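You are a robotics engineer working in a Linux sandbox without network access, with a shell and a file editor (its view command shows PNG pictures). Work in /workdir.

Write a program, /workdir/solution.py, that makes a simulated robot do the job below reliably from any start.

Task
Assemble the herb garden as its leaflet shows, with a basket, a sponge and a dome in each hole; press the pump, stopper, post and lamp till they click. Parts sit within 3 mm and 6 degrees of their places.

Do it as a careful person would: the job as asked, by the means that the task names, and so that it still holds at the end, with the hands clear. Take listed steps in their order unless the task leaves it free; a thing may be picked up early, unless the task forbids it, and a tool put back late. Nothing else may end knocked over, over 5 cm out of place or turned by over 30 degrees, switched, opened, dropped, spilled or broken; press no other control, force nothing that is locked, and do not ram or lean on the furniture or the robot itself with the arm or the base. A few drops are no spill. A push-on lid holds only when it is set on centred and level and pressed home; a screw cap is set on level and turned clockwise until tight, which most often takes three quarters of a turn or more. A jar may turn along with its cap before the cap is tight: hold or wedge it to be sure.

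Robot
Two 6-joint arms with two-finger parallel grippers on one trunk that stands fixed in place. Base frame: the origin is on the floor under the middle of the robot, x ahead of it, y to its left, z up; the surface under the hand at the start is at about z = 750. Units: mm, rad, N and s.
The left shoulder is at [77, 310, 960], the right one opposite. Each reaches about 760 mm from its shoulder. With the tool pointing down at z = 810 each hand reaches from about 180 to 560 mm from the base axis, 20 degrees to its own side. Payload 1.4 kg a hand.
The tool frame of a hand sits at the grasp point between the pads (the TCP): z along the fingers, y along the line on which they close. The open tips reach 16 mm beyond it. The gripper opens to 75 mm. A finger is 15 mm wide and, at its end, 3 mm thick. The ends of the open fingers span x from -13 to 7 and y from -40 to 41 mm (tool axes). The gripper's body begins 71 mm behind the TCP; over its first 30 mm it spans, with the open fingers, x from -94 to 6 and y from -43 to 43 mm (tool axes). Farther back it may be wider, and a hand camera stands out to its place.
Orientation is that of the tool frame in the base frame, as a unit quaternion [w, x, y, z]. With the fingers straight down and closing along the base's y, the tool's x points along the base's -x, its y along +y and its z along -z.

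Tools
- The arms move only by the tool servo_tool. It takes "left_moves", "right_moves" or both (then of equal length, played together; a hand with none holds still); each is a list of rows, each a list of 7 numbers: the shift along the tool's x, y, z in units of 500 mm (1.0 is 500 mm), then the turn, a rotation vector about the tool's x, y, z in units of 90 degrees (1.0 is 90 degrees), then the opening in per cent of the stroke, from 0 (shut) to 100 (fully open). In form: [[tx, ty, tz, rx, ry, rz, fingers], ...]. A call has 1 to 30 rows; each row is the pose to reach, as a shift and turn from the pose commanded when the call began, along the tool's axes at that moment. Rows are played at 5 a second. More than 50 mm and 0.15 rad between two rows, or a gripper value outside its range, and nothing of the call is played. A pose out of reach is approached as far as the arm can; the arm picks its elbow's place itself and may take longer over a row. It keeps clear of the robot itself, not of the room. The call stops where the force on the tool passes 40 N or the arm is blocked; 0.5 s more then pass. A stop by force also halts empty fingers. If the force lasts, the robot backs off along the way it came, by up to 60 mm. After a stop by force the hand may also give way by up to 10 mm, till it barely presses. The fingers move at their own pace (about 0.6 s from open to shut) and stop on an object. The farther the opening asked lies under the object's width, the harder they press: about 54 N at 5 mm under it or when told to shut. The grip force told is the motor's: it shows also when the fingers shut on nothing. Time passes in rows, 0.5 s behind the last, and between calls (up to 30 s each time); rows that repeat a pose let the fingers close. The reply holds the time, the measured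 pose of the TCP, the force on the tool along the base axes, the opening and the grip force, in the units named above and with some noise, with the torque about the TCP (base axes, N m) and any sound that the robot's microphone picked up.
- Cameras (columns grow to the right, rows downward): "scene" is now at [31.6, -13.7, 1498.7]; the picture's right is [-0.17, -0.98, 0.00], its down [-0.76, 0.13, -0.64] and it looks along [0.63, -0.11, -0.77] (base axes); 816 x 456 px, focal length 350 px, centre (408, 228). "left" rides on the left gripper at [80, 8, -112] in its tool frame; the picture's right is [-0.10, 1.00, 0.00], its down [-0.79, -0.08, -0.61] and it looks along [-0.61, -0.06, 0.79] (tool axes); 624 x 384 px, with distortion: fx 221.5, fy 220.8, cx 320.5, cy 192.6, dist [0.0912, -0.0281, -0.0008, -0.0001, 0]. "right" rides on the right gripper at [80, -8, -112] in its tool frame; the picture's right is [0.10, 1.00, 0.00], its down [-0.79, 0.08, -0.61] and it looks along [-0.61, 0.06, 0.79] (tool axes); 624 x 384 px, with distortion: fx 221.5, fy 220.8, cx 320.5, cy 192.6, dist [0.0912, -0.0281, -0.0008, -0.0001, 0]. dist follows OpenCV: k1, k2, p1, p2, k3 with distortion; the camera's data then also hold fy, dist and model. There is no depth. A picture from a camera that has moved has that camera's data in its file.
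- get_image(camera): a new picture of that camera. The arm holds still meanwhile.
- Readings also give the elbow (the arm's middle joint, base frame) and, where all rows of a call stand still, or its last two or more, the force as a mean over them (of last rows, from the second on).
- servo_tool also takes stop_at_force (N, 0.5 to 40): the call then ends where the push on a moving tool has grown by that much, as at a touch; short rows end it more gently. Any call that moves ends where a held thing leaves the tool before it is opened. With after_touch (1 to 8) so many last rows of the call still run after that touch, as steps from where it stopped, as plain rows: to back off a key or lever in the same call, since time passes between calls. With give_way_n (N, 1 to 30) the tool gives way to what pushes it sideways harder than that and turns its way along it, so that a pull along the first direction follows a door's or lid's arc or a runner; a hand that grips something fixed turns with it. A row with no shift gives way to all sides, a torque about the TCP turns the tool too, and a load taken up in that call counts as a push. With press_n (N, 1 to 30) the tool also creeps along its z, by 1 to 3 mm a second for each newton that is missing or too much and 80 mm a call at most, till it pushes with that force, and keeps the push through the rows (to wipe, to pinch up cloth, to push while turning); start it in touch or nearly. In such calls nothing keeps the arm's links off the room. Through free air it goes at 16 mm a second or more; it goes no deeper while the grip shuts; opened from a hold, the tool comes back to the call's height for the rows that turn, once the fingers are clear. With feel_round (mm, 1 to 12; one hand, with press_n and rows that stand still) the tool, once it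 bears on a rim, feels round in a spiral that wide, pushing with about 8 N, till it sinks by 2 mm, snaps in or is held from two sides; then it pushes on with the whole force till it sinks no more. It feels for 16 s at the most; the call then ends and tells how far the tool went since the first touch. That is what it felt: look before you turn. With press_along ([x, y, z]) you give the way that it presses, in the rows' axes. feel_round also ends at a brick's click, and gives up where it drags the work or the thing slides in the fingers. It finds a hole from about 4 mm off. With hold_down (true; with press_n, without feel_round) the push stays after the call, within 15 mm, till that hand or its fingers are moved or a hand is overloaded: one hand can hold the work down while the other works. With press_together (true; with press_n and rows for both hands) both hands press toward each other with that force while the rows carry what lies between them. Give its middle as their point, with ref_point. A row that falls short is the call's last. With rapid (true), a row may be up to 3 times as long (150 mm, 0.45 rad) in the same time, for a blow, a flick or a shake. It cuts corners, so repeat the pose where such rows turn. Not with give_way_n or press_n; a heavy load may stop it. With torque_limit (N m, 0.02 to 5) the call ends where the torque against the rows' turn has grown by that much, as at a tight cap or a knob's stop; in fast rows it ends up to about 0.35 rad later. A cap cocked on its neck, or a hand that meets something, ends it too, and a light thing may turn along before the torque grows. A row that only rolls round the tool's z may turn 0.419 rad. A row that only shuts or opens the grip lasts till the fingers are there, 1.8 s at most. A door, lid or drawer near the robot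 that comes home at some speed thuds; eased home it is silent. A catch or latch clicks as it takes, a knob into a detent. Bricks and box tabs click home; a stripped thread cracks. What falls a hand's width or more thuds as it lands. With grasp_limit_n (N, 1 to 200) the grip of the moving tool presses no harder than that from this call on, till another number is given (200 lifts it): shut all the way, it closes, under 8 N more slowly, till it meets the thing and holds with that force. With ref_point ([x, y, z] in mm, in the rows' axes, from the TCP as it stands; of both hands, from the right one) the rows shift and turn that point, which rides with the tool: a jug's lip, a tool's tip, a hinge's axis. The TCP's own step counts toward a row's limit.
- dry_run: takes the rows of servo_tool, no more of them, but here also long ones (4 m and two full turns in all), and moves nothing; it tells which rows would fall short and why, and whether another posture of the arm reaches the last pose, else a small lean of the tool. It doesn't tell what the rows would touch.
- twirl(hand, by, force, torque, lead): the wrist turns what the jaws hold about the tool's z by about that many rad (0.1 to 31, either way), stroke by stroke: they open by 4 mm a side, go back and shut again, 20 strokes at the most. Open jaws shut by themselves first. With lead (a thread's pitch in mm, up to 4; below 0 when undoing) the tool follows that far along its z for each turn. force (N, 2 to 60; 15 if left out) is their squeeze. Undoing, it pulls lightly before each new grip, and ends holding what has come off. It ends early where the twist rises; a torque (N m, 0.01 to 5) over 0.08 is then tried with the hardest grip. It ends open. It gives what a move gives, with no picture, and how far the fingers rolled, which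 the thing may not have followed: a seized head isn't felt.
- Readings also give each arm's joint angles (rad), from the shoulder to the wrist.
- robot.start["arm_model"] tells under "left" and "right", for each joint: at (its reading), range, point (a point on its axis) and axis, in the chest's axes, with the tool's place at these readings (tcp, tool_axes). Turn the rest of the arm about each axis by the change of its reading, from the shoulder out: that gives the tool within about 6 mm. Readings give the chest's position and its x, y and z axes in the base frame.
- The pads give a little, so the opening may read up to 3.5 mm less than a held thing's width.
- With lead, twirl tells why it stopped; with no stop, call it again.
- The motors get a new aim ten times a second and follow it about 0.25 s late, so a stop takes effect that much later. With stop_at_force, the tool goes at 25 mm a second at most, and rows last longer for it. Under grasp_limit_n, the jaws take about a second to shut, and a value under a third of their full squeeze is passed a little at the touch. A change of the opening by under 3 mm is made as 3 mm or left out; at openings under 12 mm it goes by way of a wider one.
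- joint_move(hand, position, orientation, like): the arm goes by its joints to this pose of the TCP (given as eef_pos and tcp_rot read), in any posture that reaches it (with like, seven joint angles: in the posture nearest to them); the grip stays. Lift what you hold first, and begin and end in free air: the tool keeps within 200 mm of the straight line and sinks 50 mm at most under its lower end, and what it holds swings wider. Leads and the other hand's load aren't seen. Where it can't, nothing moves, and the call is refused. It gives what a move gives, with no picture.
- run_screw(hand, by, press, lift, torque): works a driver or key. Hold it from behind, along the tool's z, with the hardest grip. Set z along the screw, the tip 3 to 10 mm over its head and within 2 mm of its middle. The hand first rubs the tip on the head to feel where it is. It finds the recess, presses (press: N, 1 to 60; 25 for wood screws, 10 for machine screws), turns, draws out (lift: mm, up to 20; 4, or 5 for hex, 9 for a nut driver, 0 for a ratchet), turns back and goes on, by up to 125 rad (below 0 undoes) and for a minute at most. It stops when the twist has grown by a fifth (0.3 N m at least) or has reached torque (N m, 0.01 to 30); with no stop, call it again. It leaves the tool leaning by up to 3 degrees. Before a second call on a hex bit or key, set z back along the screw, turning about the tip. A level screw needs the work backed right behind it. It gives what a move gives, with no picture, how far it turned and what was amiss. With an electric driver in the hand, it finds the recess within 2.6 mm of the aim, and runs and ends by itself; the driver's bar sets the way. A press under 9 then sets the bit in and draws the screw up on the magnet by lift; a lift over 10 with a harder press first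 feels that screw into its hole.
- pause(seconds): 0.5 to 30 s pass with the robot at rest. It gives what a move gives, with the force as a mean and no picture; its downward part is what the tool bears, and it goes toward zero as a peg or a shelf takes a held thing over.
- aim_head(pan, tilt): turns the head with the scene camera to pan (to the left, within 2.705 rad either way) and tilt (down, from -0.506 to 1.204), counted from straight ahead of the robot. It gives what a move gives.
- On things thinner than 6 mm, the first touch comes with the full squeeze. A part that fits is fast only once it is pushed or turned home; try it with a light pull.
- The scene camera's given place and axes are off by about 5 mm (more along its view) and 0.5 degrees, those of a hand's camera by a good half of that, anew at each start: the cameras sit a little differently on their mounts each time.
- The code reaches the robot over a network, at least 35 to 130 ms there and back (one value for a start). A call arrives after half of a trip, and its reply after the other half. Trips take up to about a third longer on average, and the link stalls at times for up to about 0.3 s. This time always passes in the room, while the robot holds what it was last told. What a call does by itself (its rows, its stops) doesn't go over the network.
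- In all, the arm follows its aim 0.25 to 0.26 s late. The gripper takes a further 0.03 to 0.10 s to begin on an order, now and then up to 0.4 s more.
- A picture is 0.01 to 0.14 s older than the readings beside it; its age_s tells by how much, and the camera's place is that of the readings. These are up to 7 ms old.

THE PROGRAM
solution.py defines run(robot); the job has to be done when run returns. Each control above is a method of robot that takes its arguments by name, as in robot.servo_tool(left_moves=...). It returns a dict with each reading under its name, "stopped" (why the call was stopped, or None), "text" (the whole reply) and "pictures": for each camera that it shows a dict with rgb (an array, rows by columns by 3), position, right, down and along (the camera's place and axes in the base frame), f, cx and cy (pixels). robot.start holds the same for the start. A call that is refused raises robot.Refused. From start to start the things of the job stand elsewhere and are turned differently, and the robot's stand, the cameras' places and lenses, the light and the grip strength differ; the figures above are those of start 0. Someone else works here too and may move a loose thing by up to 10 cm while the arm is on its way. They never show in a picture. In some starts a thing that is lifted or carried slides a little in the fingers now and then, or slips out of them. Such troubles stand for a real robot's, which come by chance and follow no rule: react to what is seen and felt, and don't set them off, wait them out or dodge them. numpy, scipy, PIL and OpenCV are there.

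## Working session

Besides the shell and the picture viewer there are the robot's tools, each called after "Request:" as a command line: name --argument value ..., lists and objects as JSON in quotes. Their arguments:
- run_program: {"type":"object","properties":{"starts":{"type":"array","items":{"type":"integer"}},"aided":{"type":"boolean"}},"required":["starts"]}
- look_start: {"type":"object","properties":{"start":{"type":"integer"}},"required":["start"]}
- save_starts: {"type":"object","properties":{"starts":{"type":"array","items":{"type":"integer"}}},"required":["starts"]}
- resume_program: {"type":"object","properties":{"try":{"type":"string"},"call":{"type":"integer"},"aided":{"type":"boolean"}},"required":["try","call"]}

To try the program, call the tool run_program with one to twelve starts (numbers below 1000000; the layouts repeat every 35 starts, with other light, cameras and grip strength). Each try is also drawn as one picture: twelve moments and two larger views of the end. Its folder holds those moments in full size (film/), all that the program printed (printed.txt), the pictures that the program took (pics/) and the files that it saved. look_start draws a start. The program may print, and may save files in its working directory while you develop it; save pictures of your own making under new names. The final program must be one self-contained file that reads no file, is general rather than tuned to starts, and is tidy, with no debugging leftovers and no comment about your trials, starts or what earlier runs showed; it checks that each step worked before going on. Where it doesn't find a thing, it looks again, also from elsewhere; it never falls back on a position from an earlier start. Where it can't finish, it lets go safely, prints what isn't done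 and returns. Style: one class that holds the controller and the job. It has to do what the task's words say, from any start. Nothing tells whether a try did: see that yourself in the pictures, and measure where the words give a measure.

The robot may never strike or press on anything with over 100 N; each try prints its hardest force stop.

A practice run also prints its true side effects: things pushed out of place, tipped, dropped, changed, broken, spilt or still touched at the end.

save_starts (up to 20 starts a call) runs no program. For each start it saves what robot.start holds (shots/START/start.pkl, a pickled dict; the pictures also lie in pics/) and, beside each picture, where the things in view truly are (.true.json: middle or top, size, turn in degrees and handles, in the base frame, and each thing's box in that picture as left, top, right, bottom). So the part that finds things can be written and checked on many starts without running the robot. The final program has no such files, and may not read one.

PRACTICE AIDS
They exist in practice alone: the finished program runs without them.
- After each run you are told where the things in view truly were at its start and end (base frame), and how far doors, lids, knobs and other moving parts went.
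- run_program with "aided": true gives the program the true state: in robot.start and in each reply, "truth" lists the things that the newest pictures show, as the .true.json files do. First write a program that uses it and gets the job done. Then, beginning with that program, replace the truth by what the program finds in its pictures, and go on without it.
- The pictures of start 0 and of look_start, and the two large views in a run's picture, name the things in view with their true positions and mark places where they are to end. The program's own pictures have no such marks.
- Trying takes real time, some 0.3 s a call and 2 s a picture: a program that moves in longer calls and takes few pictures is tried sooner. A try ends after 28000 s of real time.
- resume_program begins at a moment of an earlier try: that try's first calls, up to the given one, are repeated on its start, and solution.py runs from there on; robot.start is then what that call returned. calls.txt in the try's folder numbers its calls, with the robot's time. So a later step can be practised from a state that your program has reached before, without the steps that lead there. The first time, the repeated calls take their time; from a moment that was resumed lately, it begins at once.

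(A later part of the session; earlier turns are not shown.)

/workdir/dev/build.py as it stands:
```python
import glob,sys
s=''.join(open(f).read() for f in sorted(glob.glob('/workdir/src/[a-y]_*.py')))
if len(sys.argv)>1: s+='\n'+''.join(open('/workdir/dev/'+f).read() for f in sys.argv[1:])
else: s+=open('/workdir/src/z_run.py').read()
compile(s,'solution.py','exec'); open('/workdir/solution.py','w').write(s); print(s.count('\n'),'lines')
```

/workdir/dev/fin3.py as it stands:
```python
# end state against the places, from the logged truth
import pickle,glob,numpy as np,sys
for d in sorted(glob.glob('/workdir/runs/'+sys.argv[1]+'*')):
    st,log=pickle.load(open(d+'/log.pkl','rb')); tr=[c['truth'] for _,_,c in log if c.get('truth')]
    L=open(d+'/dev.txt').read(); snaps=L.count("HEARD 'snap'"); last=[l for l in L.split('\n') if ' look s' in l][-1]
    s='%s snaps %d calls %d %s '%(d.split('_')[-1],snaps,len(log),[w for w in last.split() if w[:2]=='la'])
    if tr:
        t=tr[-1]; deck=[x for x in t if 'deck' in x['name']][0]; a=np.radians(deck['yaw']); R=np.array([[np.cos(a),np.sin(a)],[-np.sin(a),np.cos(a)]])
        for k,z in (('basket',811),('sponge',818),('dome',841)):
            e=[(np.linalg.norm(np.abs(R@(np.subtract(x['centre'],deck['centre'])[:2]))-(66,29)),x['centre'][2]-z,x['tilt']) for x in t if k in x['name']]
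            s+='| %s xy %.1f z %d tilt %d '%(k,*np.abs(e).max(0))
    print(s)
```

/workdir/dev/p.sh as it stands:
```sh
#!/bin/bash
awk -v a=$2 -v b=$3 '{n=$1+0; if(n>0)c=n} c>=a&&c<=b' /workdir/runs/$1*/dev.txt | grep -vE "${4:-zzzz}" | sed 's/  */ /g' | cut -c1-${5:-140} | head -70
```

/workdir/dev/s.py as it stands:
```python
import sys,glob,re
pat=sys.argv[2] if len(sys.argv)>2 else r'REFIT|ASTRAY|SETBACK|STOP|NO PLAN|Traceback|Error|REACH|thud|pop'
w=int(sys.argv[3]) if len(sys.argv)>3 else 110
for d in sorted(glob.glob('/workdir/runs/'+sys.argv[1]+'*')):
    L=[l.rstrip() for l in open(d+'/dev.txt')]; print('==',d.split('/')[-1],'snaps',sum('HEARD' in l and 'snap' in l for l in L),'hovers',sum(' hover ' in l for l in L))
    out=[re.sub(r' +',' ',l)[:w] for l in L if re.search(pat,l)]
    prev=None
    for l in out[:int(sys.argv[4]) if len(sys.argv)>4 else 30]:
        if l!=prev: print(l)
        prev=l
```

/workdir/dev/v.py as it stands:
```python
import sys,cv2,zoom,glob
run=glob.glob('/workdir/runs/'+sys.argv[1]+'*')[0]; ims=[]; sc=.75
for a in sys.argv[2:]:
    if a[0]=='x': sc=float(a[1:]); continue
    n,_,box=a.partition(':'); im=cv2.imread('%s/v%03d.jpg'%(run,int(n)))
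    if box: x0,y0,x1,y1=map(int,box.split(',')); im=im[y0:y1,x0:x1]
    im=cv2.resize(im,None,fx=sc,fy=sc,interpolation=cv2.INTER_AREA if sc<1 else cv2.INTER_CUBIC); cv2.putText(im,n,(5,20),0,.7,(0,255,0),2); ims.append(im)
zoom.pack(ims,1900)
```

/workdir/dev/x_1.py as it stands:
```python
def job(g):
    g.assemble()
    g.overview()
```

Request:
resume_program --try "019_start126" --call 318 --aided true

```text
start 126: the program ran to its end; ended at 803 s after 74 calls; force stops 0; side effects: none; picture: runs/020_start126/film.png
truly, at the start (base frame, mm): garden tank middle [507.0, -190.0, 798.0], turned 103.0 degrees; planting deck middle [348.0, -495.0, 787.0], turned -90.0 degrees; net basket middle [550.0, 221.0, 798.0], turned -90.0 degrees; seed sponge middle [478.0, 221.0, 802.0], turned -90.0 degrees; sprouting dome middle [402.0, 224.0, 792.0], turned -90.0 degrees; net basket middle [550.0, 150.0, 798.0], turned -90.0 degrees; seed sponge middle [478.0, 150.0, 802.0], turned -90.0 degrees; sprouting dome middle [402.0, 151.0, 792.0], turned -90.0 degrees; net basket middle [550.0, 79.0, 798.0], turned -90.0 degrees; seed sponge middle [478.0, 79.0, 802.0], turned -90.0 degrees; sprouting dome middle [402.0, 79.0, 792.0], turned -90.0 degrees; net basket middle [550.0, 8.0, 798.0], turned -90.0 degrees; seed sponge middle [478.0, 8.0, 802.0], turned -90.0 degrees; sprouting dome middle [402.0, 6.0, 792.0], turned -90.0 degrees; water pump middle [320.0, 45.0, 795.0], turned -90.0 degrees; filler stopper middle [320.0, 155.0, 784.0], turned -90.0 degrees
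truly, at the end (base frame, mm): garden tank middle [345.0, -171.0, 798.0], turned -90.0 degrees; planting deck middle [330.0, -171.0, 831.0], turned -90.0 degrees; net basket middle [359.0, -104.0, 811.0], turned -135.0 degrees; seed sponge middle [358.0, -104.0, 818.0], turned -136.0 degrees; sprouting dome middle [301.0, -104.0, 841.0], turned -97.0 degrees; net basket middle [301.0, -105.0, 811.0], turned -135.0 degrees; seed sponge middle [301.0, -105.0, 818.0], turned -135.0 degrees; sprouting dome middle [359.0, -103.0, 841.0], turned -131.0 degrees; net basket middle [301.0, -238.0, 811.0], turned -120.0 degrees; seed sponge middle [359.0, -235.0, 818.0], turned -116.0 degrees; sprouting dome middle [301.0, -236.0, 841.0], turned -119.0 degrees; net basket middle [359.0, -236.0, 811.0], turned -100.0 degrees; seed sponge middle [300.0, -237.0, 818.0], turned -103.0 degrees; sprouting dome middle [360.0, -236.0, 841.0], turned 152.0 degrees; filler stopper middle [288.0, -171.0, 825.0], turned 139.0 degrees; lamp post middle [412.0, -171.0, 916.0], turned -90.0 degrees
```

```bash
cd /workdir/dev; ./p.sh 020 318 360 'look s|press' 150; python3 build.py x_dev.py x_1.py
```

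```text
318 PLAN post right at [ 551.2 -415.9 774. ] to [ 415.2 -171.3 825. ] yaw 0 -> 0 tilt 30 30 0.0s
321 look r [ -2.5 0.9 2.1 | 0.3 0.2 -0.1] 
321 confirm post 0.66
323 down r [ -0.8 0.1 -2.5 | 0.0 0.0 -0.1] F [-3. 0.2 1. ] op 46.7 
326 post slide 22.0 step 1.65
326 look r [ -0.5 -0.4 -0.6 | 0.0 0.0 -0.0] held [ 0.9 0.2 0.8 | -0.3 -0.0 0.2] 0.71 w[-0.9 0.6 -1.8] po70
329 post slide -2.0 step 1.42
329 look r [ 1.2 0.7 1.1 | 0.0 0.1 -0.1] held [ 0.1 0.0 -0.0 | 0.0 -0.0 -0.0] 0.37 w[1. 0.6 1. ] ta91 po37
330 look l [ 1.3 1.9 1.1 | -0.0 -0.3 0.3] held [ 0.1 -0.0 -0.1 | -0.0 0.7 -0.0] 0.67 w[-2.7 -0.1 0.4] ta85 de85 po67 st86 do47 do77 do52 do55
335 post slide -1.5 step 1.50
335 look r [ -0.2 -0.1 0.4 | 0.0 -0.0 -0.0] held [ -0.5 0.0 -0.7 | -0.0 -0.2 -0.0] 0.35 w[ 0.6 -0. 1.4] ta97 po35
336 look l [ 0.0 -0.3 -0.1 | -0.0 0.0 0.0] held [ 0.1 0.0 0.1 | -0.0 0.2 -0.0] 0.71 w[-1.1 0.1 -0.6] ta85 de88 po70 st89 do54 do76 do42 do56
337 hover r [ -0.8 -0.4 2.0 | -0.2 -0.2 0.2] F [-1.2 -0.5 -2.3] op 26.2 ERR [ 1.4 -0.8 -0.5]
338 in 12 r [ 0.0 -1.1 11.7 | -0.1 0.1 -0.0] F [0. 0.9 1.6] op 26.2 ERR [ 1.7 -1.6 -0.8]
339 in 3 r [ 0.4 0.0 3.1 | -0.1 -0.1 0.1] F [1.1 0.8 1. ] op 26.2 ERR [ 1.8 -0.5 -0.4]
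343 look r [ -1.1 0.2 -0.5 | 0.0 -0.2 0.0] po42
343 seated post 0.27 -> 0.27 [0. 0. 0.] [0. 0. 0.]
 true seat-part ERR [ 0.8 0.2 -1.5]
346 look r [ -0.4 0.5 -0.5 | -0.1 -0.3 -0.1] ta94 de84 po46 do42
346 seated post 0.29 -> 0.29 [-0. -0. 0.] [0. 0. 0.]
 true seat-part ERR [ 0.7 0.1 -1.5]
346 PRESS post right yaw 30 tilt 30
348 look r [ 0.7 -0.3 1.2 | -0.1 0.1 -0.1] ta97 po41 do33
355 HEARD 'snap'
356 eased r [ 0.8 0.2 4.1 | 0.1 -0.6 -0.0] F [-0.3 -0.3 0.5] op 0.0 
357 PLAN lamp right at [ 558.3 -496.3 774. ] to [ 415.3 -172.7 985. ] yaw -0 -> 0 tilt 30 30 0.0s
359 look r [ -0.7 0.9 -3.3 | 0.4 0.1 -0.1] 
359 confirm lamp 0.69
1626 lines
```

Request:
run_program --starts '[129,130,131,132,133,134,135,136,137,138,139,140]' --aided true

```text
start 129: the program ran to its end; ended at 1014 s after 458 calls; force stops 0; side effects: none; picture: runs/021_start129/film.png
truly, at the start (base frame, mm): garden tank middle [423.0, -153.0, 798.0], turned -91.0 degrees; planting deck middle [298.0, -445.0, 787.0], turned -90.0 degrees; net basket middle [500.0, 271.0, 798.0], turned -90.0 degrees; seed sponge middle [428.0, 271.0, 802.0], turned -90.0 degrees; sprouting dome middle [352.0, 273.0, 792.0], turned -90.0 degrees; net basket middle [500.0, 200.0, 798.0], turned -90.0 degrees; seed sponge middle [428.0, 200.0, 802.0], turned -90.0 degrees; sprouting dome middle [352.0, 201.0, 792.0], turned -90.0 degrees; net basket middle [500.0, 129.0, 798.0], turned -90.0 degrees; seed sponge middle [428.0, 129.0, 802.0], turned -90.0 degrees; sprouting dome middle [352.0, 129.0, 792.0], turned -90.0 degrees; net basket middle [500.0, 58.0, 798.0], turned -90.0 degrees; seed sponge middle [428.0, 58.0, 802.0], turned -90.0 degrees; sprouting dome middle [352.0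, 56.0, 792.0], turned -90.0 degrees; water pump middle [270.0, 95.0, 795.0], turned -90.0 degrees; filler stopper middle [270.0, 205.0, 784.0], turned -90.0 degrees
truly, at the end (base frame, mm): garden tank middle [298.0, -121.0, 798.0], turned -90.0 degrees; planting deck middle [283.0, -122.0, 831.0], turned -90.0 degrees; net basket middle [312.0, -55.0, 811.0], turned -150.0 degrees; seed sponge middle [313.0, -56.0, 818.0], turned -150.0 degrees; sprouting dome middle [313.0, -56.0, 841.0], turned -164.0 degrees; net basket middle [255.0, -55.0, 811.0], turned -135.0 degrees; seed sponge middle [254.0, -55.0, 818.0], turned -134.0 degrees; sprouting dome middle [255.0, -53.0, 841.0], turned -86.0 degrees; net basket middle [254.0, -187.0, 811.0], turned -134.0 degrees; seed sponge middle [254.0, -187.0, 818.0], turned -137.0 degrees; sprouting dome middle [317.0, -184.0, 846.0], turned -123.0 degrees; net basket middle [312.0, -188.0, 811.0], turned -118.0 degrees; seed sponge middle [311.0, -189.0, 818.0], turned -104.0 degrees; sprouting dome middle [254.0, -187.0, 841.0], turned -122.0 degrees; filler stopper middle [241.0, -121.0, 825.0], turned -32.0 degrees; lamp post middle [360.0, -386.0, 796.0], turned 111.0 degrees
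Not done: 1 x post, 1 x lamp (the post is not where it was).

start 130: the program ran to its end; ended at 797 s after 398 calls; force stops 0; side effects: none; picture: runs/021_start130/film.png
truly, at the start (base frame, mm): garden tank middle [492.0, -196.0, 798.0], turned -74.0 degrees; planting deck middle [348.0, -495.0, 787.0], turned -90.0 degrees; net basket middle [550.0, 221.0, 798.0], turned -90.0 degrees; seed sponge middle [478.0, 221.0, 802.0], turned -90.0 degrees; sprouting dome middle [402.0, 223.0, 792.0], turned -90.0 degrees; net basket middle [550.0, 150.0, 798.0], turned -90.0 degrees; seed sponge middle [478.0, 150.0, 802.0], turned -90.0 degrees; sprouting dome middle [402.0, 151.0, 792.0], turned -90.0 degrees; net basket middle [550.0, 79.0, 798.0], turned -90.0 degrees; seed sponge middle [478.0, 79.0, 802.0], turned -90.0 degrees; sprouting dome middle [402.0, 79.0, 792.0], turned -90.0 degrees; net basket middle [550.0, 8.0, 798.0], turned -90.0 degrees; seed sponge middle [478.0, 8.0, 802.0], turned -90.0 degrees; sprouting dome middle [402.0, 6.0, 792.0], turned -90.0 degrees; water pump middle [320.0, 45.0, 795.0], turned -90.0 degrees; filler stopper middle [320.0, 155.0, 784.0], turned -90.0 degrees
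truly, at the end (base frame, mm): garden tank middle [343.0, -167.0, 798.0], turned -91.0 degrees; planting deck middle [328.0, -166.0, 831.0], turned -91.0 degrees; net basket middle [358.0, -100.0, 811.0], turned -136.0 degrees; seed sponge middle [357.0, -100.0, 818.0], turned -123.0 degrees; sprouting dome middle [301.0, -99.0, 841.0], turned -60.0 degrees; net basket middle [301.0, -100.0, 811.0], turned -137.0 degrees; seed sponge middle [301.0, -100.0, 818.0], turned -138.0 degrees; sprouting dome middle [358.0, -100.0, 841.0], turned -109.0 degrees; net basket middle [298.0, -231.0, 811.0], turned -123.0 degrees; seed sponge middle [355.0, -233.0, 818.0], turned -125.0 degrees; sprouting dome middle [300.0, -231.0, 841.0], turned -105.0 degrees; net basket middle [356.0, -233.0, 811.0], turned -106.0 degrees; seed sponge middle [297.0, -231.0, 818.0], turned -106.0 degrees; sprouting dome middle [355.0, -233.0, 841.0], turned -139.0 degrees; filler stopper middle [286.0, -166.0, 825.0], turned -98.0 degrees; lamp post middle [410.0, -168.0, 916.0], turned -91.0 degrees

start 131: the program ran to its end; ended at 770 s after 382 calls; force stops 0; side effects: none; picture: runs/021_start131/film.png
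truly, at the start (base frame, mm): garden tank middle [424.0, -125.0, 798.0], turned -102.0 degrees; planting deck middle [298.0, -445.0, 787.0], turned -90.0 degrees; net basket middle [500.0, 271.0, 798.0], turned -90.0 degrees; seed sponge middle [428.0, 271.0, 802.0], turned -90.0 degrees; sprouting dome middle [352.0, 273.0, 792.0], turned -90.0 degrees; net basket middle [500.0, 200.0, 798.0], turned -90.0 degrees; seed sponge middle [428.0, 200.0, 802.0], turned -90.0 degrees; sprouting dome middle [352.0, 201.0, 792.0], turned -90.0 degrees; net basket middle [500.0, 129.0, 798.0], turned -90.0 degrees; seed sponge middle [428.0, 129.0, 802.0], turned -90.0 degrees; sprouting dome middle [352.0, 129.0, 792.0], turned -90.0 degrees; net basket middle [500.0, 58.0, 798.0], turned -90.0 degrees; seed sponge middle [428.0, 58.0, 802.0], turned -90.0 degrees; sprouting dome middle [352.0, 56.0, 792.0], turned -90.0 degrees; water pump middle [270.0, 95.0, 795.0], turned -90.0 degrees; filler stopper middle [270.0, 205.0, 784.0], turned -90.0 degrees
truly, at the end (base frame, mm): garden tank middle [297.0, -114.0, 798.0], turned -91.0 degrees; planting deck middle [282.0, -114.0, 831.0], turned -90.0 degrees; net basket middle [312.0, -48.0, 811.0], turned -144.0 degrees; seed sponge middle [311.0, -47.0, 818.0], turned -145.0 degrees; sprouting dome middle [255.0, -46.0, 841.0], turned -44.0 degrees; net basket middle [254.0, -47.0, 811.0], turned -135.0 degrees; seed sponge middle [254.0, -46.0, 818.0], turned -133.0 degrees; sprouting dome middle [312.0, -47.0, 841.0], turned -48.0 degrees; net basket middle [252.0, -180.0, 811.0], turned -149.0 degrees; seed sponge middle [252.0, -181.0, 818.0], turned -135.0 degrees; sprouting dome middle [251.0, -181.0,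 841.0], turned -16.0 degrees; net basket middle [310.0, -180.0, 811.0], turned -121.0 degrees; seed sponge middle [310.0, -181.0, 818.0], turned -105.0 degrees; sprouting dome middle [311.0, -181.0, 841.0], turned -123.0 degrees; filler stopper middle [240.0, -114.0, 825.0], turned -60.0 degrees; lamp post middle [364.0, -114.0, 916.0], turned -91.0 degrees

start 132: the program ran to its end; ended at 147 s after 59 calls; force stops 0; side effects: none; picture: runs/021_start132/film.png
truly, at the start (base frame, mm): garden tank middle [370.0, -188.0, 798.0], turned 32.0 degrees; planting deck middle [248.0, -495.0, 787.0], turned -90.0 degrees; net basket middle [450.0, 221.0, 798.0], turned -90.0 degrees; seed sponge middle [378.0, 221.0, 802.0], turned -90.0 degrees; sprouting dome middle [302.0, 224.0, 792.0], turned -90.0 degrees; net basket middle [450.0, 150.0, 798.0], turned -90.0 degrees; seed sponge middle [378.0, 150.0, 802.0], turned -90.0 degrees; sprouting dome middle [302.0, 151.0, 792.0], turned -90.0 degrees; net basket middle [450.0, 79.0, 798.0], turned -90.0 degrees; seed sponge middle [378.0, 79.0, 802.0], turned -90.0 degrees; sprouting dome middle [302.0, 79.0, 792.0], turned -90.0 degrees; net basket middle [450.0, 8.0, 798.0], turned -90.0 degrees; seed sponge middle [378.0, 8.0, 802.0], turned -90.0 degrees; sprouting dome middle [302.0, 6.0, 792.0], turned -90.0 degrees; water pump middle [220.0, 45.0, 795.0], turned -90.0 degrees; filler stopper middle [220.0, 155.0, 784.0], turned -90.0 degrees
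truly, at the end (base frame, mm): garden tank middle [290.0, -164.0, 798.0], turned -89.0 degrees; planting deck middle [248.0, -495.0, 787.0], turned -90.0 degrees; net basket middle [450.0, 221.0, 798.0], turned -90.0 degrees; seed sponge middle [378.0, 221.0, 802.0], turned -90.0 degrees; sprouting dome middle [302.0, 224.0, 792.0], turned -90.0 degrees; net basket middle [450.0, 150.0, 798.0], turned -90.0 degrees; seed sponge middle [378.0, 150.0, 802.0], turned -90.0 degrees; sprouting dome middle [302.0, 151.0, 792.0], turned -90.0 degrees; net basket middle [450.0, 79.0, 798.0], turned -90.0 degrees; seed sponge middle [378.0, 79.0, 802.0], turned -90.0 degrees; sprouting dome middle [302.0, 79.0, 792.0], turned -90.0 degrees; net basket middle [450.0, 8.0, 798.0], turned -90.0 degrees; seed sponge middle [378.0, 8.0, 802.0], turned -90.0 degrees; sprouting dome middle [302.0, 6.0, 792.0], turned -90.0 degrees; water pump middle [220.0, 45.0, 795.0], turned -90.0 degrees; filler stopper middle [220.0, 155.0, 784.0], turned -90.0 degrees
Not done: 1 x pump, 1 x deck, 1 x stopper, 4 x basket, 4 x sponge, 4 x dome, 1 x post, 1 x lamp (the fingers met something over the pump).

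start 133: the program ran to its end; ended at 862 s after 434 calls; force stops 0; side effects: none; picture: runs/021_start133/film.png
truly, at the start (base frame, mm): garden tank middle [411.0, -238.0, 798.0], turned 48.0 degrees; planting deck middle [298.0, -545.0, 787.0], turned -90.0 degrees; net basket middle [500.0, 171.0, 798.0], turned -90.0 degrees; seed sponge middle [428.0, 171.0, 802.0], turned -90.0 degrees; sprouting dome middle [352.0, 174.0, 792.0], turned -90.0 degrees; net basket middle [500.0, 100.0, 798.0], turned -90.0 degrees; seed sponge middle [428.0, 100.0, 802.0], turned -90.0 degrees; sprouting dome middle [352.0, 101.0, 792.0], turned -90.0 degrees; net basket middle [500.0, 29.0, 798.0], turned -90.0 degrees; seed sponge middle [428.0, 29.0, 802.0], turned -90.0 degrees; sprouting dome middle [352.0, 29.0, 792.0], turned -90.0 degrees; net basket middle [500.0, -42.0, 798.0], turned -90.0 degrees; seed sponge middle [428.0, -42.0, 802.0], turned -90.0 degrees; sprouting dome middle [352.0, -44.0, 792.0], turned -90.0 degrees; water pump middle [270.0, -5.0, 795.0], turned -90.0 degrees; filler stopper middle [270.0, 105.0, 784.0], turned -90.0 degrees
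truly, at the end (base frame, mm): garden tank middle [310.0, -219.0, 798.0], turned -90.0 degrees; planting deck middle [295.0, -220.0, 831.0], turned -90.0 degrees; net basket middle [267.0, -154.0, 811.0], turned -136.0 degrees; seed sponge middle [323.0, -155.0, 818.0], turned -138.0 degrees; sprouting dome middle [266.0, -154.0, 841.0], turned 150.0 degrees; net basket middle [324.0, -154.0, 811.0], turned -119.0 degrees; seed sponge middle [266.0, -154.0, 818.0], turned -120.0 degrees; sprouting dome middle [324.0, -154.0, 841.0], turned -16.0 degrees; net basket middle [266.0, -285.0, 811.0], turned 167.0 degrees; seed sponge middle [324.0, -286.0, 818.0], turned -136.0 degrees; sprouting dome middle [266.0, -286.0, 841.0], turned -76.0 degrees; net basket middle [324.0, -285.0, 811.0], turned -118.0 degrees; seed sponge middle [265.0, -285.0, 818.0], turned -30.0 degrees; sprouting dome middle [324.0, -286.0, 841.0], turned -150.0 degrees; filler stopper middle [253.0, -220.0, 825.0], turned -44.0 degrees; lamp post middle [377.0, -219.0, 916.0], turned -89.0 degrees

start 134: the program ran to its end; ended at 811 s after 394 calls; force stops 0; side effects: none; picture: runs/021_start134/film.png
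truly, at the start (base frame, mm): garden tank middle [390.0, -78.0, 798.0], turned -104.0 degrees; planting deck middle [248.0, -395.0, 787.0], turned -90.0 degrees; net basket middle [450.0, 321.0, 798.0], turned -90.0 degrees; seed sponge middle [378.0, 321.0, 802.0], turned -90.0 degrees; sprouting dome middle [302.0, 324.0, 792.0], turned -90.0 degrees; net basket middle [450.0, 250.0, 798.0], turned -90.0 degrees; seed sponge middle [378.0, 250.0, 802.0], turned -90.0 degrees; sprouting dome middle [302.0, 251.0, 792.0], turned -90.0 degrees; net basket middle [450.0, 179.0, 798.0], turned -90.0 degrees; seed sponge middle [378.0, 179.0, 802.0], turned -90.0 degrees; sprouting dome middle [302.0, 179.0, 792.0], turned -90.0 degrees; net basket middle [450.0, 108.0, 798.0], turned -90.0 degrees; seed sponge middle [378.0, 108.0, 802.0], turned -90.0 degrees; sprouting dome middle [302.0, 106.0, 792.0], turned -90.0 degrees; water pump middle [220.0, 145.0, 795.0], turned -90.0 degrees; filler stopper middle [220.0, 255.0, 784.0], turned -90.0 degrees
truly, at the end (base frame, mm): garden tank middle [279.0, -67.0, 798.0], turned -91.0 degrees; planting deck middle [264.0, -67.0, 831.0], turned -91.0 degrees; net basket middle [294.0, -2.0, 811.0], turned -106.0 degrees; seed sponge middle [294.0, -3.0, 818.0], turned -135.0 degrees; sprouting dome middle [293.0, -2.0, 841.0], turned 165.0 degrees; net basket middle [236.0, -1.0, 811.0], turned -152.0 degrees; seed sponge middle [236.0, -2.0, 818.0], turned -150.0 degrees; sprouting dome middle [236.0, -1.0, 841.0], turned -92.0 degrees; net basket middle [292.0, -134.0, 811.0], turned -137.0 degrees; seed sponge middle [234.0, -134.0, 818.0], turned -136.0 degrees; sprouting dome middle [292.0, -133.0, 841.0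], turned -122.0 degrees; net basket middle [234.0, -133.0, 811.0], turned -120.0 degrees; seed sponge middle [292.0, -134.0, 818.0], turned -119.0 degrees; sprouting dome middle [234.0, -132.0, 841.0], turned -122.0 degrees; filler stopper middle [222.0, -66.0, 825.0], turned -31.0 degrees; lamp post middle [347.0, -68.0, 916.0], turned -91.0 degrees

start 135: the program ran to its end; ended at 855 s after 428 calls; force stops 0; side effects: none; picture: runs/021_start135/film.png
truly, at the start (base frame, mm): garden tank middle [464.0, -180.0, 798.0], turned -82.0 degrees; planting deck middle [348.0, -495.0, 787.0], turned -90.0 degrees; net basket middle [550.0, 221.0, 798.0], turned -90.0 degrees; seed sponge middle [478.0, 221.0, 802.0], turned -90.0 degrees; sprouting dome middle [402.0, 223.0, 792.0], turned -90.0 degrees; net basket middle [550.0, 150.0, 798.0], turned -90.0 degrees; seed sponge middle [478.0, 150.0, 802.0], turned -90.0 degrees; sprouting dome middle [402.0, 151.0, 792.0], turned -90.0 degrees; net basket middle [550.0, 79.0, 798.0], turned -90.0 degrees; seed sponge middle [478.0, 79.0, 802.0], turned -90.0 degrees; sprouting dome middle [402.0, 79.0, 792.0], turned -90.0 degrees; net basket middle [550.0, 8.0, 798.0], turned -90.0 degrees; seed sponge middle [478.0, 8.0, 802.0], turned -90.0 degrees; sprouting dome middle [402.0, 6.0, 792.0], turned -90.0 degrees; water pump middle [320.0, 45.0, 795.0], turned -90.0 degrees; filler stopper middle [320.0, 155.0, 784.0], turned -90.0 degrees
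truly, at the end (base frame, mm): garden tank middle [341.0, -164.0, 798.0], turned -91.0 degrees; planting deck middle [327.0, -164.0, 831.0], turned -91.0 degrees; net basket middle [358.0, -98.0, 811.0], turned -135.0 degrees; seed sponge middle [356.0, -98.0, 818.0], turned -136.0 degrees; sprouting dome middle [300.0, -98.0, 841.0], turned 180.0 degrees; net basket middle [298.0, -98.0, 811.0], turned -142.0 degrees; seed sponge middle [298.0, -98.0, 818.0], turned -126.0 degrees; sprouting dome middle [358.0, -100.0, 841.0], turned -132.0 degrees; net basket middle [296.0, -229.0, 811.0], turned -120.0 degrees; seed sponge middle [354.0, -231.0, 818.0], turned -118.0 degrees; sprouting dome middle [298.0, -229.0, 841.0], turned -105.0 degrees; net basket middle [354.0, -231.0, 811.0], turned -108.0 degrees; seed sponge middle [296.0, -229.0, 818.0], turned -119.0 degrees; sprouting dome middle [354.0, -230.0, 841.0], turned -135.0 degrees; filler stopper middle [285.0, -163.0, 825.0], turned -105.0 degrees; lamp post middle [409.0, -166.0, 916.0], turned -91.0 degrees

start 136: the program ran to its end; ended at 935 s after 420 calls; force stops 0; side effects: desk highlighter was pushed out of place; picture: runs/021_start136/film.png
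truly, at the start (base frame, mm): garden tank middle [479.0, -80.0, 798.0], turned 90.0 degrees; planting deck middle [348.0, -395.0, 787.0], turned -90.0 degrees; net basket middle [550.0, 321.0, 798.0], turned -90.0 degrees; seed sponge middle [478.0, 321.0, 802.0], turned -90.0 degrees; sprouting dome middle [402.0, 323.0, 792.0], turned -90.0 degrees; net basket middle [550.0, 250.0, 798.0], turned -90.0 degrees; seed sponge middle [478.0, 250.0, 802.0], turned -90.0 degrees; sprouting dome middle [402.0, 251.0, 792.0], turned -90.0 degrees; net basket middle [550.0, 179.0, 798.0], turned -90.0 degrees; seed sponge middle [478.0, 179.0, 802.0], turned -90.0 degrees; sprouting dome middle [402.0, 179.0, 792.0], turned -90.0 degrees; net basket middle [550.0, 108.0, 798.0], turned -90.0 degrees; seed sponge middle [478.0, 108.0, 802.0], turned -90.0 degrees; sprouting dome middle [402.0, 106.0, 792.0], turned -90.0 degrees; water pump middle [320.0, 145.0, 795.0], turned -90.0 degrees; filler stopper middle [320.0, 255.0, 784.0], turned -90.0 degrees
truly, at the end (base frame, mm): garden tank middle [348.0, -76.0, 798.0], turned -90.0 degrees; planting deck middle [334.0, -76.0, 831.0], turned -89.0 degrees; net basket middle [362.0, -10.0, 811.0], turned -135.0 degrees; seed sponge middle [362.0, -9.0, 818.0], turned -133.0 degrees; sprouting dome middle [363.0, -11.0, 841.0], turned 73.0 degrees; net basket middle [304.0, -10.0, 811.0], turned -133.0 degrees; seed sponge middle [305.0, -10.0, 818.0], turned -135.0 degrees; sprouting dome middle [304.0, -10.0, 841.0], turned -89.0 degrees; net basket middle [362.0, -141.0, 811.0], turned -134.0 degrees; seed sponge middle [362.0, -140.0, 818.0], turned -135.0 degrees; sprouting dome middle [361.0, -141.0, 841.0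], turned -138.0 degrees; net basket middle [305.0, -143.0, 811.0], turned -118.0 degrees; seed sponge middle [305.0, -142.0, 818.0], turned -122.0 degrees; sprouting dome middle [304.0, -144.0, 841.0], turned -88.0 degrees; filler stopper middle [292.0, -77.0, 825.0], turned 135.0 degrees; lamp post middle [680.0, -476.0, 760.0], turned -18.0 degrees
Not done: 1 x post, 1 x lamp (the post is not where it was).

start 137: the program ran to its end; ended at 834 s after 409 calls; force stops 0; side effects: none; picture: runs/021_start137/film.png
truly, at the start (base frame, mm): garden tank middle [424.0, -185.0, 798.0], turned -71.0 degrees; planting deck middle [298.0, -495.0, 787.0], turned -90.0 degrees; net basket middle [500.0, 221.0, 798.0], turned -90.0 degrees; seed sponge middle [428.0, 221.0, 802.0], turned -90.0 degrees; sprouting dome middle [352.0, 223.0, 792.0], turned -90.0 degrees; net basket middle [500.0, 150.0, 798.0], turned -90.0 degrees; seed sponge middle [428.0, 150.0, 802.0], turned -90.0 degrees; sprouting dome middle [352.0, 151.0, 792.0], turned -90.0 degrees; net basket middle [500.0, 79.0, 798.0], turned -90.0 degrees; seed sponge middle [428.0, 79.0, 802.0], turned -90.0 degrees; sprouting dome middle [352.0, 79.0, 792.0], turned -90.0 degrees; net basket middle [500.0, 8.0, 798.0], turned -90.0 degrees; seed sponge middle [428.0, 8.0, 802.0], turned -90.0 degrees; sprouting dome middle [352.0, 6.0, 792.0], turned -90.0 degrees; water pump middle [270.0, 45.0, 795.0], turned -90.0 degrees; filler stopper middle [270.0, 155.0, 784.0], turned -90.0 degrees
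truly, at the end (base frame, mm): garden tank middle [294.0, -176.0, 798.0], turned -89.0 degrees; planting deck middle [278.0, -176.0, 831.0], turned -89.0 degrees; net basket middle [307.0, -109.0, 811.0], turned -154.0 degrees; seed sponge middle [307.0, -109.0, 818.0], turned -149.0 degrees; sprouting dome middle [307.0, -107.0, 841.0], turned 161.0 degrees; net basket middle [248.0, -111.0, 811.0], turned -137.0 degrees; seed sponge middle [248.0, -111.0, 818.0], turned -135.0 degrees; sprouting dome middle [249.0, -111.0, 841.0], turned -104.0 degrees; net basket middle [249.0, -243.0, 811.0], turned -137.0 degrees; seed sponge middle [307.0, -242.0, 818.0], turned -118.0 degrees; sprouting dome middle [307.0, -243.0, 841.0], turned -27.0 degrees; net basket middle [307.0, -242.0, 811.0], turned -92.0 degrees; seed sponge middle [249.0, -243.0, 818.0], turned -16.0 degrees; sprouting dome middle [249.0, -243.0, 841.0], turned -136.0 degrees; filler stopper middle [236.0, -176.0, 825.0], turned -31.0 degrees; lamp post middle [361.0, -175.0, 916.0], turned -89.0 degrees

start 138: the program ran to its end; ended at 774 s after 396 calls; force stops 0; side effects: none; picture: runs/021_start138/film.png
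truly, at the start (base frame, mm): garden tank middle [489.0, -246.0, 798.0], turned -95.0 degrees; planting deck middle [348.0, -545.0, 787.0], turned -90.0 degrees; net basket middle [550.0, 171.0, 798.0], turned -90.0 degrees; seed sponge middle [478.0, 171.0, 802.0], turned -90.0 degrees; sprouting dome middle [402.0, 173.0, 792.0], turned -90.0 degrees; net basket middle [550.0, 100.0, 798.0], turned -90.0 degrees; seed sponge middle [478.0, 100.0, 802.0], turned -90.0 degrees; sprouting dome middle [402.0, 101.0, 792.0], turned -90.0 degrees; net basket middle [550.0, 29.0, 798.0], turned -90.0 degrees; seed sponge middle [478.0, 29.0, 802.0], turned -90.0 degrees; sprouting dome middle [402.0, 29.0, 792.0], turned -90.0 degrees; net basket middle [550.0, -42.0, 798.0], turned -90.0 degrees; seed sponge middle [478.0, -42.0, 802.0], turned -90.0 degrees; sprouting dome middle [402.0, -44.0, 792.0], turned -90.0 degrees; water pump middle [320.0, -5.0, 795.0], turned -90.0 degrees; filler stopper middle [320.0, 105.0, 784.0], turned -90.0 degrees
truly, at the end (base frame, mm): garden tank middle [342.0, -218.0, 798.0], turned -91.0 degrees; planting deck middle [327.0, -217.0, 831.0], turned -91.0 degrees; net basket middle [298.0, -151.0, 811.0], turned -139.0 degrees; seed sponge middle [356.0, -151.0, 818.0], turned -136.0 degrees; sprouting dome middle [297.0, -151.0, 841.0], turned -73.0 degrees; net basket middle [356.0, -151.0, 811.0], turned -122.0 degrees; seed sponge middle [297.0, -151.0, 818.0], turned -120.0 degrees; sprouting dome middle [356.0, -151.0, 841.0], turned -104.0 degrees; net basket middle [297.0, -283.0, 811.0], turned -47.0 degrees; seed sponge middle [354.0, -283.0, 818.0], turned -122.0 degrees; sprouting dome middle [297.0, -282.0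, 841.0], turned -133.0 degrees; net basket middle [355.0, -284.0, 811.0], turned -123.0 degrees; seed sponge middle [296.0, -282.0, 818.0], turned -118.0 degrees; sprouting dome middle [354.0, -283.0, 841.0], turned -163.0 degrees; filler stopper middle [285.0, -217.0, 825.0], turned -30.0 degrees; lamp post middle [409.0, -219.0, 916.0], turned -90.0 degrees

start 139: the program ran to its end; ended at 375 s after 183 calls; force stops 0; side effects: none; picture: runs/021_start139/film.png
truly, at the start (base frame, mm): garden tank middle [424.0, -90.0, 798.0], turned -91.0 degrees; planting deck middle [298.0, -395.0, 787.0], turned -90.0 degrees; net basket middle [500.0, 321.0, 798.0], turned -90.0 degrees; seed sponge middle [428.0, 321.0, 802.0], turned -90.0 degrees; sprouting dome middle [352.0, 323.0, 792.0], turned -90.0 degrees; net basket middle [500.0, 250.0, 798.0], turned -90.0 degrees; seed sponge middle [428.0, 250.0, 802.0], turned -90.0 degrees; sprouting dome middle [352.0, 251.0, 792.0], turned -90.0 degrees; net basket middle [500.0, 179.0, 798.0], turned -90.0 degrees; seed sponge middle [428.0, 179.0, 802.0], turned -90.0 degrees; sprouting dome middle [352.0, 179.0, 792.0], turned -90.0 degrees; net basket middle [500.0, 108.0, 798.0], turned -90.0 degrees; seed sponge middle [428.0, 108.0, 802.0], turned -90.0 degrees; sprouting dome middle [352.0, 106.0, 792.0], turned -90.0 degrees; water pump middle [270.0, 145.0, 795.0], turned -90.0 degrees; filler stopper middle [270.0, 255.0, 784.0], turned -90.0 degrees
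truly, at the end (base frame, mm): garden tank middle [284.0, -57.0, 798.0], turned -90.0 degrees; planting deck middle [269.0, -57.0, 831.0], turned -91.0 degrees; net basket middle [300.0, 8.0, 811.0], turned -135.0 degrees; seed sponge middle [428.0, 321.0, 802.0], turned -90.0 degrees; sprouting dome middle [352.0, 323.0, 792.0], turned -90.0 degrees; net basket middle [241.0, 9.0, 811.0], turned -73.0 degrees; seed sponge middle [428.0, 250.0, 802.0], turned -90.0 degrees; sprouting dome middle [352.0, 251.0, 792.0], turned -90.0 degrees; net basket middle [500.0, 179.0, 798.0], turned -90.0 degrees; seed sponge middle [428.0, 179.0, 802.0], turned -90.0 degrees; sprouting dome middle [352.0, 179.0, 792.0], turned -90.0 degrees; net basket middle [500.0, 108.0, 798.0], turned -90.0 degrees; seed sponge middle [428.0, 108.0, 802.0], turned -90.0 degrees; sprouting dome middle [352.0, 106.0, 792.0], turned -90.0 degrees; filler stopper middle [227.0, -56.0, 825.0], turned -91.0 degrees; lamp post middle [498.0, -315.0, 865.0], turned -90.0 degrees
Not done: 2 x basket, 4 x sponge, 4 x dome, 1 x post, 1 x lamp (the basket is not where it was).

start 140: the program ran to its end; ended at 888 s after 434 calls; force stops 0; side effects: none; picture: runs/021_start140/film.png
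truly, at the start (base frame, mm): garden tank middle [525.0, -134.0, 798.0], turned 76.0 degrees; planting deck middle [398.0, -445.0, 787.0], turned -90.0 degrees; net basket middle [600.0, 271.0, 798.0], turned -90.0 degrees; seed sponge middle [528.0, 271.0, 802.0], turned -90.0 degrees; sprouting dome middle [452.0, 273.0, 792.0], turned -90.0 degrees; net basket middle [600.0, 200.0, 798.0], turned -90.0 degrees; seed sponge middle [528.0, 200.0, 802.0], turned -90.0 degrees; sprouting dome middle [452.0, 201.0, 792.0], turned -90.0 degrees; net basket middle [600.0, 129.0, 798.0], turned -90.0 degrees; seed sponge middle [528.0, 129.0, 802.0], turned -90.0 degrees; sprouting dome middle [452.0, 129.0, 792.0], turned -90.0 degrees; net basket middle [600.0, 58.0, 798.0], turned -90.0 degrees; seed sponge middle [528.0, 58.0, 802.0], turned -90.0 degrees; sprouting dome middle [452.0, 56.0, 792.0], turned -90.0 degrees; water pump middle [370.0, 95.0, 795.0], turned -90.0 degrees; filler stopper middle [370.0, 205.0, 784.0], turned -90.0 degrees
truly, at the end (base frame, mm): garden tank middle [393.0, -122.0, 798.0], turned -90.0 degrees; planting deck middle [378.0, -121.0, 831.0], turned -90.0 degrees; net basket middle [407.0, -55.0, 811.0], turned -136.0 degrees; seed sponge middle [407.0, -55.0, 818.0], turned -135.0 degrees; sprouting dome middle [405.0, -54.0, 841.0], turned -74.0 degrees; net basket middle [348.0, -55.0, 811.0], turned -131.0 degrees; seed sponge middle [348.0, -56.0, 818.0], turned -137.0 degrees; sprouting dome middle [350.0, -56.0, 841.0], turned 137.0 degrees; net basket middle [348.0, -187.0, 811.0], turned -136.0 degrees; seed sponge middle [405.0, -186.0, 818.0], turned -122.0 degrees; sprouting dome middle [406.0, -187.0, 841.0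], turned -120.0 degrees; net basket middle [406.0, -187.0, 811.0], turned -118.0 degrees; seed sponge middle [349.0, -187.0, 818.0], turned -117.0 degrees; sprouting dome middle [347.0, -186.0, 841.0], turned -91.0 degrees; filler stopper middle [336.0, -121.0, 825.0], turned -120.0 degrees; lamp post middle [461.0, -122.0, 916.0], turned -90.0 degrees
```

```bash
cd /workdir/dev; python3 s.py 021 'SETBACK|ASTRAY|thud' 100 7; python3 fin3.py 021 | cut -c1-130
```

```text
== 021_start129 snaps 2 hovers 28
 83 SETBACK the pump does not go into its seat
 88 SETBACK the pump is not where it was
 93 SETBACK the pump is not where it was
429 SETBACK the post is not where it was
433 SETBACK the post is not where it was
440 SETBACK the post is not where it was
447 SETBACK the post is not where it was
== 021_start130 snaps 4 hovers 23
== 021_start131 snaps 4 hovers 18
== 021_start132 snaps 0 hovers 0
 35 SETBACK the fingers met something over the pump
 37 SETBACK row 1 steps farther than a row can; nothing moved
 39 SETBACK row 1 steps farther than a row can; nothing moved
 45 SETBACK the fingers met something over the pump
 52 SETBACK the fingers met something over the pump
== 021_start133 snaps 4 hovers 19
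 91 SETBACK the fingers met something over the stopper
 97 SETBACK the fingers met something over the stopper
104 SETBACK the fingers met something over the stopper
321 SETBACK the dome is not where it was
== 021_start134 snaps 4 hovers 17
== 021_start135 snaps 4 hovers 21
 34 SETBACK the pump slipped out of the fingers
== 021_start136 snaps 2 hovers 21
388 SETBACK the post is not where it was
395 SETBACK the post is not where it was
402 SETBACK the post is not where it was
409 SETBACK the post is not where it was
416 SETBACK the post is not where it was
== 021_start137 snaps 4 hovers 22
== 021_start138 snaps 4 hovers 21
== 021_start139 snaps 2 hovers 6
109 SETBACK the basket is not where it was
130 SETBACK the basket is not where it was
151 SETBACK the basket is not where it was
157 SETBACK the basket is not where it was
164 SETBACK the basket is not where it was
171 SETBACK the basket is not where it was
178 SETBACK the basket is not where it was
== 021_start140 snaps 4 hovers 21
start129 snaps 2 calls 458 [] | basket xy 1.4 z 0 tilt 0 | sponge xy 1.4 z 0 tilt 0 | dome xy 6.4 z 5 tilt 15 
start130 snaps 4 calls 398 ['la95'] | basket xy 1.0 z 0 tilt 0 | sponge xy 1.3 z 0 tilt 0 | dome xy 2.2 z 0 tilt 0 
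start131 snaps 4 calls 382 ['la98'] | basket xy 1.4 z 0 tilt 0 | sponge xy 2.2 z 0 tilt 0 | dome xy 2.8 z 0 tilt 0 
start132 snaps 0 calls 57 [] | basket xy 672.6 z 13 tilt 0 | sponge xy 657.8 z 16 tilt 0 | dome xy 653.5 z 49 tilt 0 
start133 snaps 4 calls 434 ['la98'] | basket xy 1.0 z 0 tilt 0 | sponge xy 1.4 z 0 tilt 0 | dome xy 0.0 z 0 tilt 0 
start134 snaps 4 calls 394 ['la98'] | basket xy 0.5 z 0 tilt 0 | sponge xy 1.5 z 0 tilt 0 | dome xy 1.2 z 0 tilt 0 
start135 snaps 4 calls 428 ['la95'] | basket xy 1.3 z 0 tilt 0 | sponge xy 1.3 z 0 tilt 0 | dome xy 1.7 z 0 tilt 0 
start136 snaps 2 calls 420 [] | basket xy 2.2 z 0 tilt 0 | sponge xy 2.6 z 0 tilt 0 | dome xy 3.2 z 0 tilt 0 
start137 snaps 4 calls 409 ['la98'] | basket xy 1.3 z 0 tilt 0 | sponge xy 1.3 z 0 tilt 0 | dome xy 2.8 z 0 tilt 0 
start138 snaps 4 calls 396 ['la98'] | basket xy 1.3 z 0 tilt 0 | sponge xy 2.2 z 0 tilt 0 | dome xy 2.2 z 0 tilt 0 
start139 snaps 2 calls 183 [] | basket xy 263.5 z 13 tilt 0 | sponge xy 338.0 z 16 tilt 0 | dome xy 318.9 z 49 tilt 0 
start140 snaps 4 calls 434 ['la97'] | basket xy 1.0 z 0 tilt 0 | sponge xy 2.2 z 0 tilt 0 | dome xy 2.2 z 0 tilt 0 
```

```bash
cd /workdir/dev; ./p.sh 021_start132 28 45 'discover' 130 | head -24; echo; ./p.sh 021_start139 120 150 discover 130 | head -36
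```

```text
 28 look r [ -0.5 0.0 0.1 | -0.1 -0.0 0.0] ta85 la03
 28 confirm tank 0.76
 28 PLAN pump right at [215.9 49.3 774. ] to [ 269.8 -161.3 756. ] yaw 89 -> 90 tilt 0 0 0.1s
 31 look r [ 8.1 -1.4 1.5 | -0.3 -0.3 0.0] tr39
 31 confirm pump 0.70
 33 look r [ 0.1 0.0 -0.3 | 0.0 -0.0 -0.1] tr35
 33 confirm pump 0.64
 34 REACH can: row 2 (row 2: the arm would meet the robot's body; short by 4.0 mm and 0.0 rad) right joints allow a turn about th
 35 REACH can: row 1 (row 1: the arm would meet the robot's body; short by 22.0 mm and 0.0 rad) right joints allow a turn about t
 35 down r [ 0.2 0.7 22.6 | 0.4 -0.1 0.0] F [-0.1 -0.1 2.7] op 51.8 
 35 SETBACK the fingers met something over the pump
 37 SETBACK row 1 steps farther than a row can; nothing moved
 39 SETBACK row 1 steps farther than a row can; nothing moved
 41 PLAN pump right at [215.6 48. 774. ] to [ 270. -162.4 756. ] yaw 89 -> 90 tilt 0 0 0.0s
 43 look r [ -0.6 0.1 -0.2 | -0.0 -0.1 -0.1] tr35
 43 confirm pump 0.67
 45 REACH can: row 1 (row 1: the arm would meet the robot's body; short by 15.0 mm and 0.0 rad) right joints allow a turn about t
 45 down r [ 0.3 1.5 14.6 | 0.4 -0.2 0.3] F [-0.5 -0.5 2. ] op 51.8 
 45 SETBACK the fingers met something over the pump

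120 look l [ 1.0 3.2 -0.4 | 0.6 -0.2 0.0] held [ -0.1 -0.0 -0.2 | 0.0 0.2 -0.0] 0.37 w[ 1.4 5. -0.7] ta84 de86 st92 ba37 ba04
122 look l [ -0.1 0.1 0.1 | 0.0 -0.0 -0.0] held [ 0.0 0.0 -0.2 | 0.0 0.3 -0.0] 0.38 w[-0.2 0.3 0.3] ta86 de87 st92 ba37 ba13
122 hover l [ -0.1 0.2 1.5 | 0.2 0.1 0.1] F [-1.6 0.9 0. ] op 38.9 ERR [-2.6 2.5 5.4]
123 in 26 l [ -0.1 -0.5 26.1 | -0.3 -0.1 -0.1] F [0.3 0.1 3.1] op 38.9 ERR [-2.6 2. 5. ]
124 in 2 l [ -0.8 -0.7 4.6 | -0.1 -0.1 -0.0] F [ 2.4 -1.9 6.4] op 38.9 ERR [-2.3 0.8 4.6]
128 look l [ 0.0 1.2 -0.8 | -0.0 -0.1 0.1] ta82 de64 st91 ba64 ba10
128 seated basket 0.62 -> 0.62 [-0. -0. 0.] [0. 0. 0.]
 true seat-part ERR [-0.7 0.8 -0.1]
128 PLAN basket left at [494.4 244.8 780. ] to [243.6 11.9 787.4] yaw -75 -> -60 tilt 0 0 0.5s
130 look l [ 4.4 -2.7 2.9 | -0.7 -0.1 0.0] ta90 de75 st87 ba67 ba13 ba08 ba10
130 confirm basket 0.15
130 find basket 0.62 [502.7 257.3 780. ] -0/0
130 SETBACK the basket is not where it was
132 PLAN basket left at [502.7 257.3 780. ] to [243.2 12.1 787.4] yaw -75 -> -60 tilt 0 0 0.3s
134 look l [ 0.5 -0.3 -0.3 | -0.1 -0.0 -0.1] ta90 de70 st91 ba68 ba15 ba12
134 confirm basket 0.58
136 down l [ -1.5 0.4 -3.6 | 0.1 0.2 0.1] F [-3. 1.4 0.9] op 59.8 
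139 look l [ 0.6 -0.3 -0.5 | 0.0 -0.0 -0.0] held [ -0.1 0.0 0.0 | -0.0 -0.4 -0.0] 0.39 w[ 0.8 -0.5 -0.6] ta90 de85 st91 ba66 ba07 
141 look l [ 3.1 3.5 -0.5 | 0.4 -0.3 -0.1] held [ 0.1 -0.0 0.0 | -0.1 0.0 0.0] 0.43 w[ 3.7 4.6 -0.9] ta98 de74 ba62 ba42
143 look l [ -0.1 0.0 -0.3 | 0.1 -0.0 0.0] held [ -0.0 -0.0 0.0 | -0.0 -0.2 0.0] 0.38 w[ 0.1 0.1 -0.4] ta97 de72 ba65 ba37
143 hover l [ 0.1 0.1 -0.1 | 0.1 0.1 -0.0] F [-0.1 0.2 -0.6] op 38.5 ERR [-1. 0.8 4.8]
144 in 26 l [ 0.2 -0.8 25.6 | -0.3 -0.3 -0.1] F [0.5 0.3 1.9] op 38.5 ERR [-1. -0. 4.6]
145 in 2 l [ 0.8 -0.9 5.4 | -0.4 -0.3 -0.0] F [ 0. -1.9 4.7] op 38.5 ERR [-0.4 0. 4.3]
149 look l [ -0.6 0.4 -0.4 | 0.0 -0.1 -0.0] ta96 de73 st90 ba77 ba72
149 seated basket 0.68 -> 0.68 [-0. 0. 0.] [0. 0. 0.]
 true seat-part ERR [-0.7 0.1 -0.1]
149 PLAN basket left at [492.4 177.1 780. ] to [ 300.7 -120.3 787.4] yaw -15 -> -60 tilt 18 18 0.3s
```

```bash
cd /workdir/dev; ./p.sh 021_start139 0 12 'discover' 110 | grep -E 'basket|sponge|look' | head -16; ./p.sh 021_start139 150 165 'discover|look' 130; ls /workdir/runs/021_start139 | grep -E '^v10'; python3 v.py 021_start139 1009 151 157 x0.5
```

```text
 3 look s [ 3.9 2.0 -1.7 | -0.2 0.3 0.0] ta86
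 5 look r [ 5.4 -0.9 2.5 | -0.2 -0.6 1.5] tr24 ta83
 8 look l [ 10.5 7.3 3.7 | 3.2 0.5 -1.7] tr43 ta78
 10 look l [ 2.0 -6.3 2.0 | -0.2 -0.1 0.2] tr17 ta73 do44
 10 find basket 0.54 [504. 323. 780.] 0/0
 10 find basket 0.53 [502.6 113.7 780. ] 0/0
 10 find basket 0.50 [501.8 252.9 780. ] -0/0
 10 find basket 0.49 [500.2 183.2 780. ] -0/0
 10 find sponge 0.64 [435.3 253.1 774. ] 0/0
 10 find sponge 0.63 [434.4 181.5 774. ] -0/0
 10 find sponge 0.63 [435.4 325. 774. ] -0/0
 10 find sponge 0.58 [434.5 109.5 774. ] -0/0
151 confirm basket 0.17
151 find basket none
151 SETBACK the basket is not where it was
155 find basket 0.55 [513.9 181.2 750. ] -0/0
155 PLAN basket left at [513.9 181.2 750. ] to [ 300.6 -120.2 787.4] yaw -15 -> -60 tilt 18 18 0.4s
157 confirm basket 0.20
157 find basket none
157 SETBACK the basket is not where it was
162 find basket 0.50 [517.7 178.1 750. ] -0/0
162 PLAN basket left at [517.7 178.1 750. ] to [ 300.5 -120.2 787.4] yaw -15 -> -60 tilt 18 18 0.2s
164 confirm basket 0.29
164 find basket none
164 SETBACK the basket is not where it was
v1003.jpg
v1010.jpg
v109.jpg[ WARN:0@0.011] global loadsave.cpp:275 findDecoder imread_('/workdir/runs/021_start139/v1009.jpg'): can't open/read file: check file path/integrity
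Traceback (most recent call last):
  File "/workdir/dev/v.py", line 7, in <module>
    im=cv2.resize(im,None,fx=sc,fy=sc,interpolation=cv2.INTER_AREA if sc<1 else cv2.INTER_CUBIC); cv2.putText(im,n,(5,20),0,.7,(0,255,0),2); ims.append(im)
cv2.error: OpenCV(4.12.0) /io/opencv/modules/imgproc/src/resize.cpp:4208: error: (-215:Assertion failed) !ssize.empty() in function 'resize'
```

```bash
cd /workdir/dev; python3 v.py 021_start139 1010 151 1155 157 x0.6
```

```text
(no output)
```

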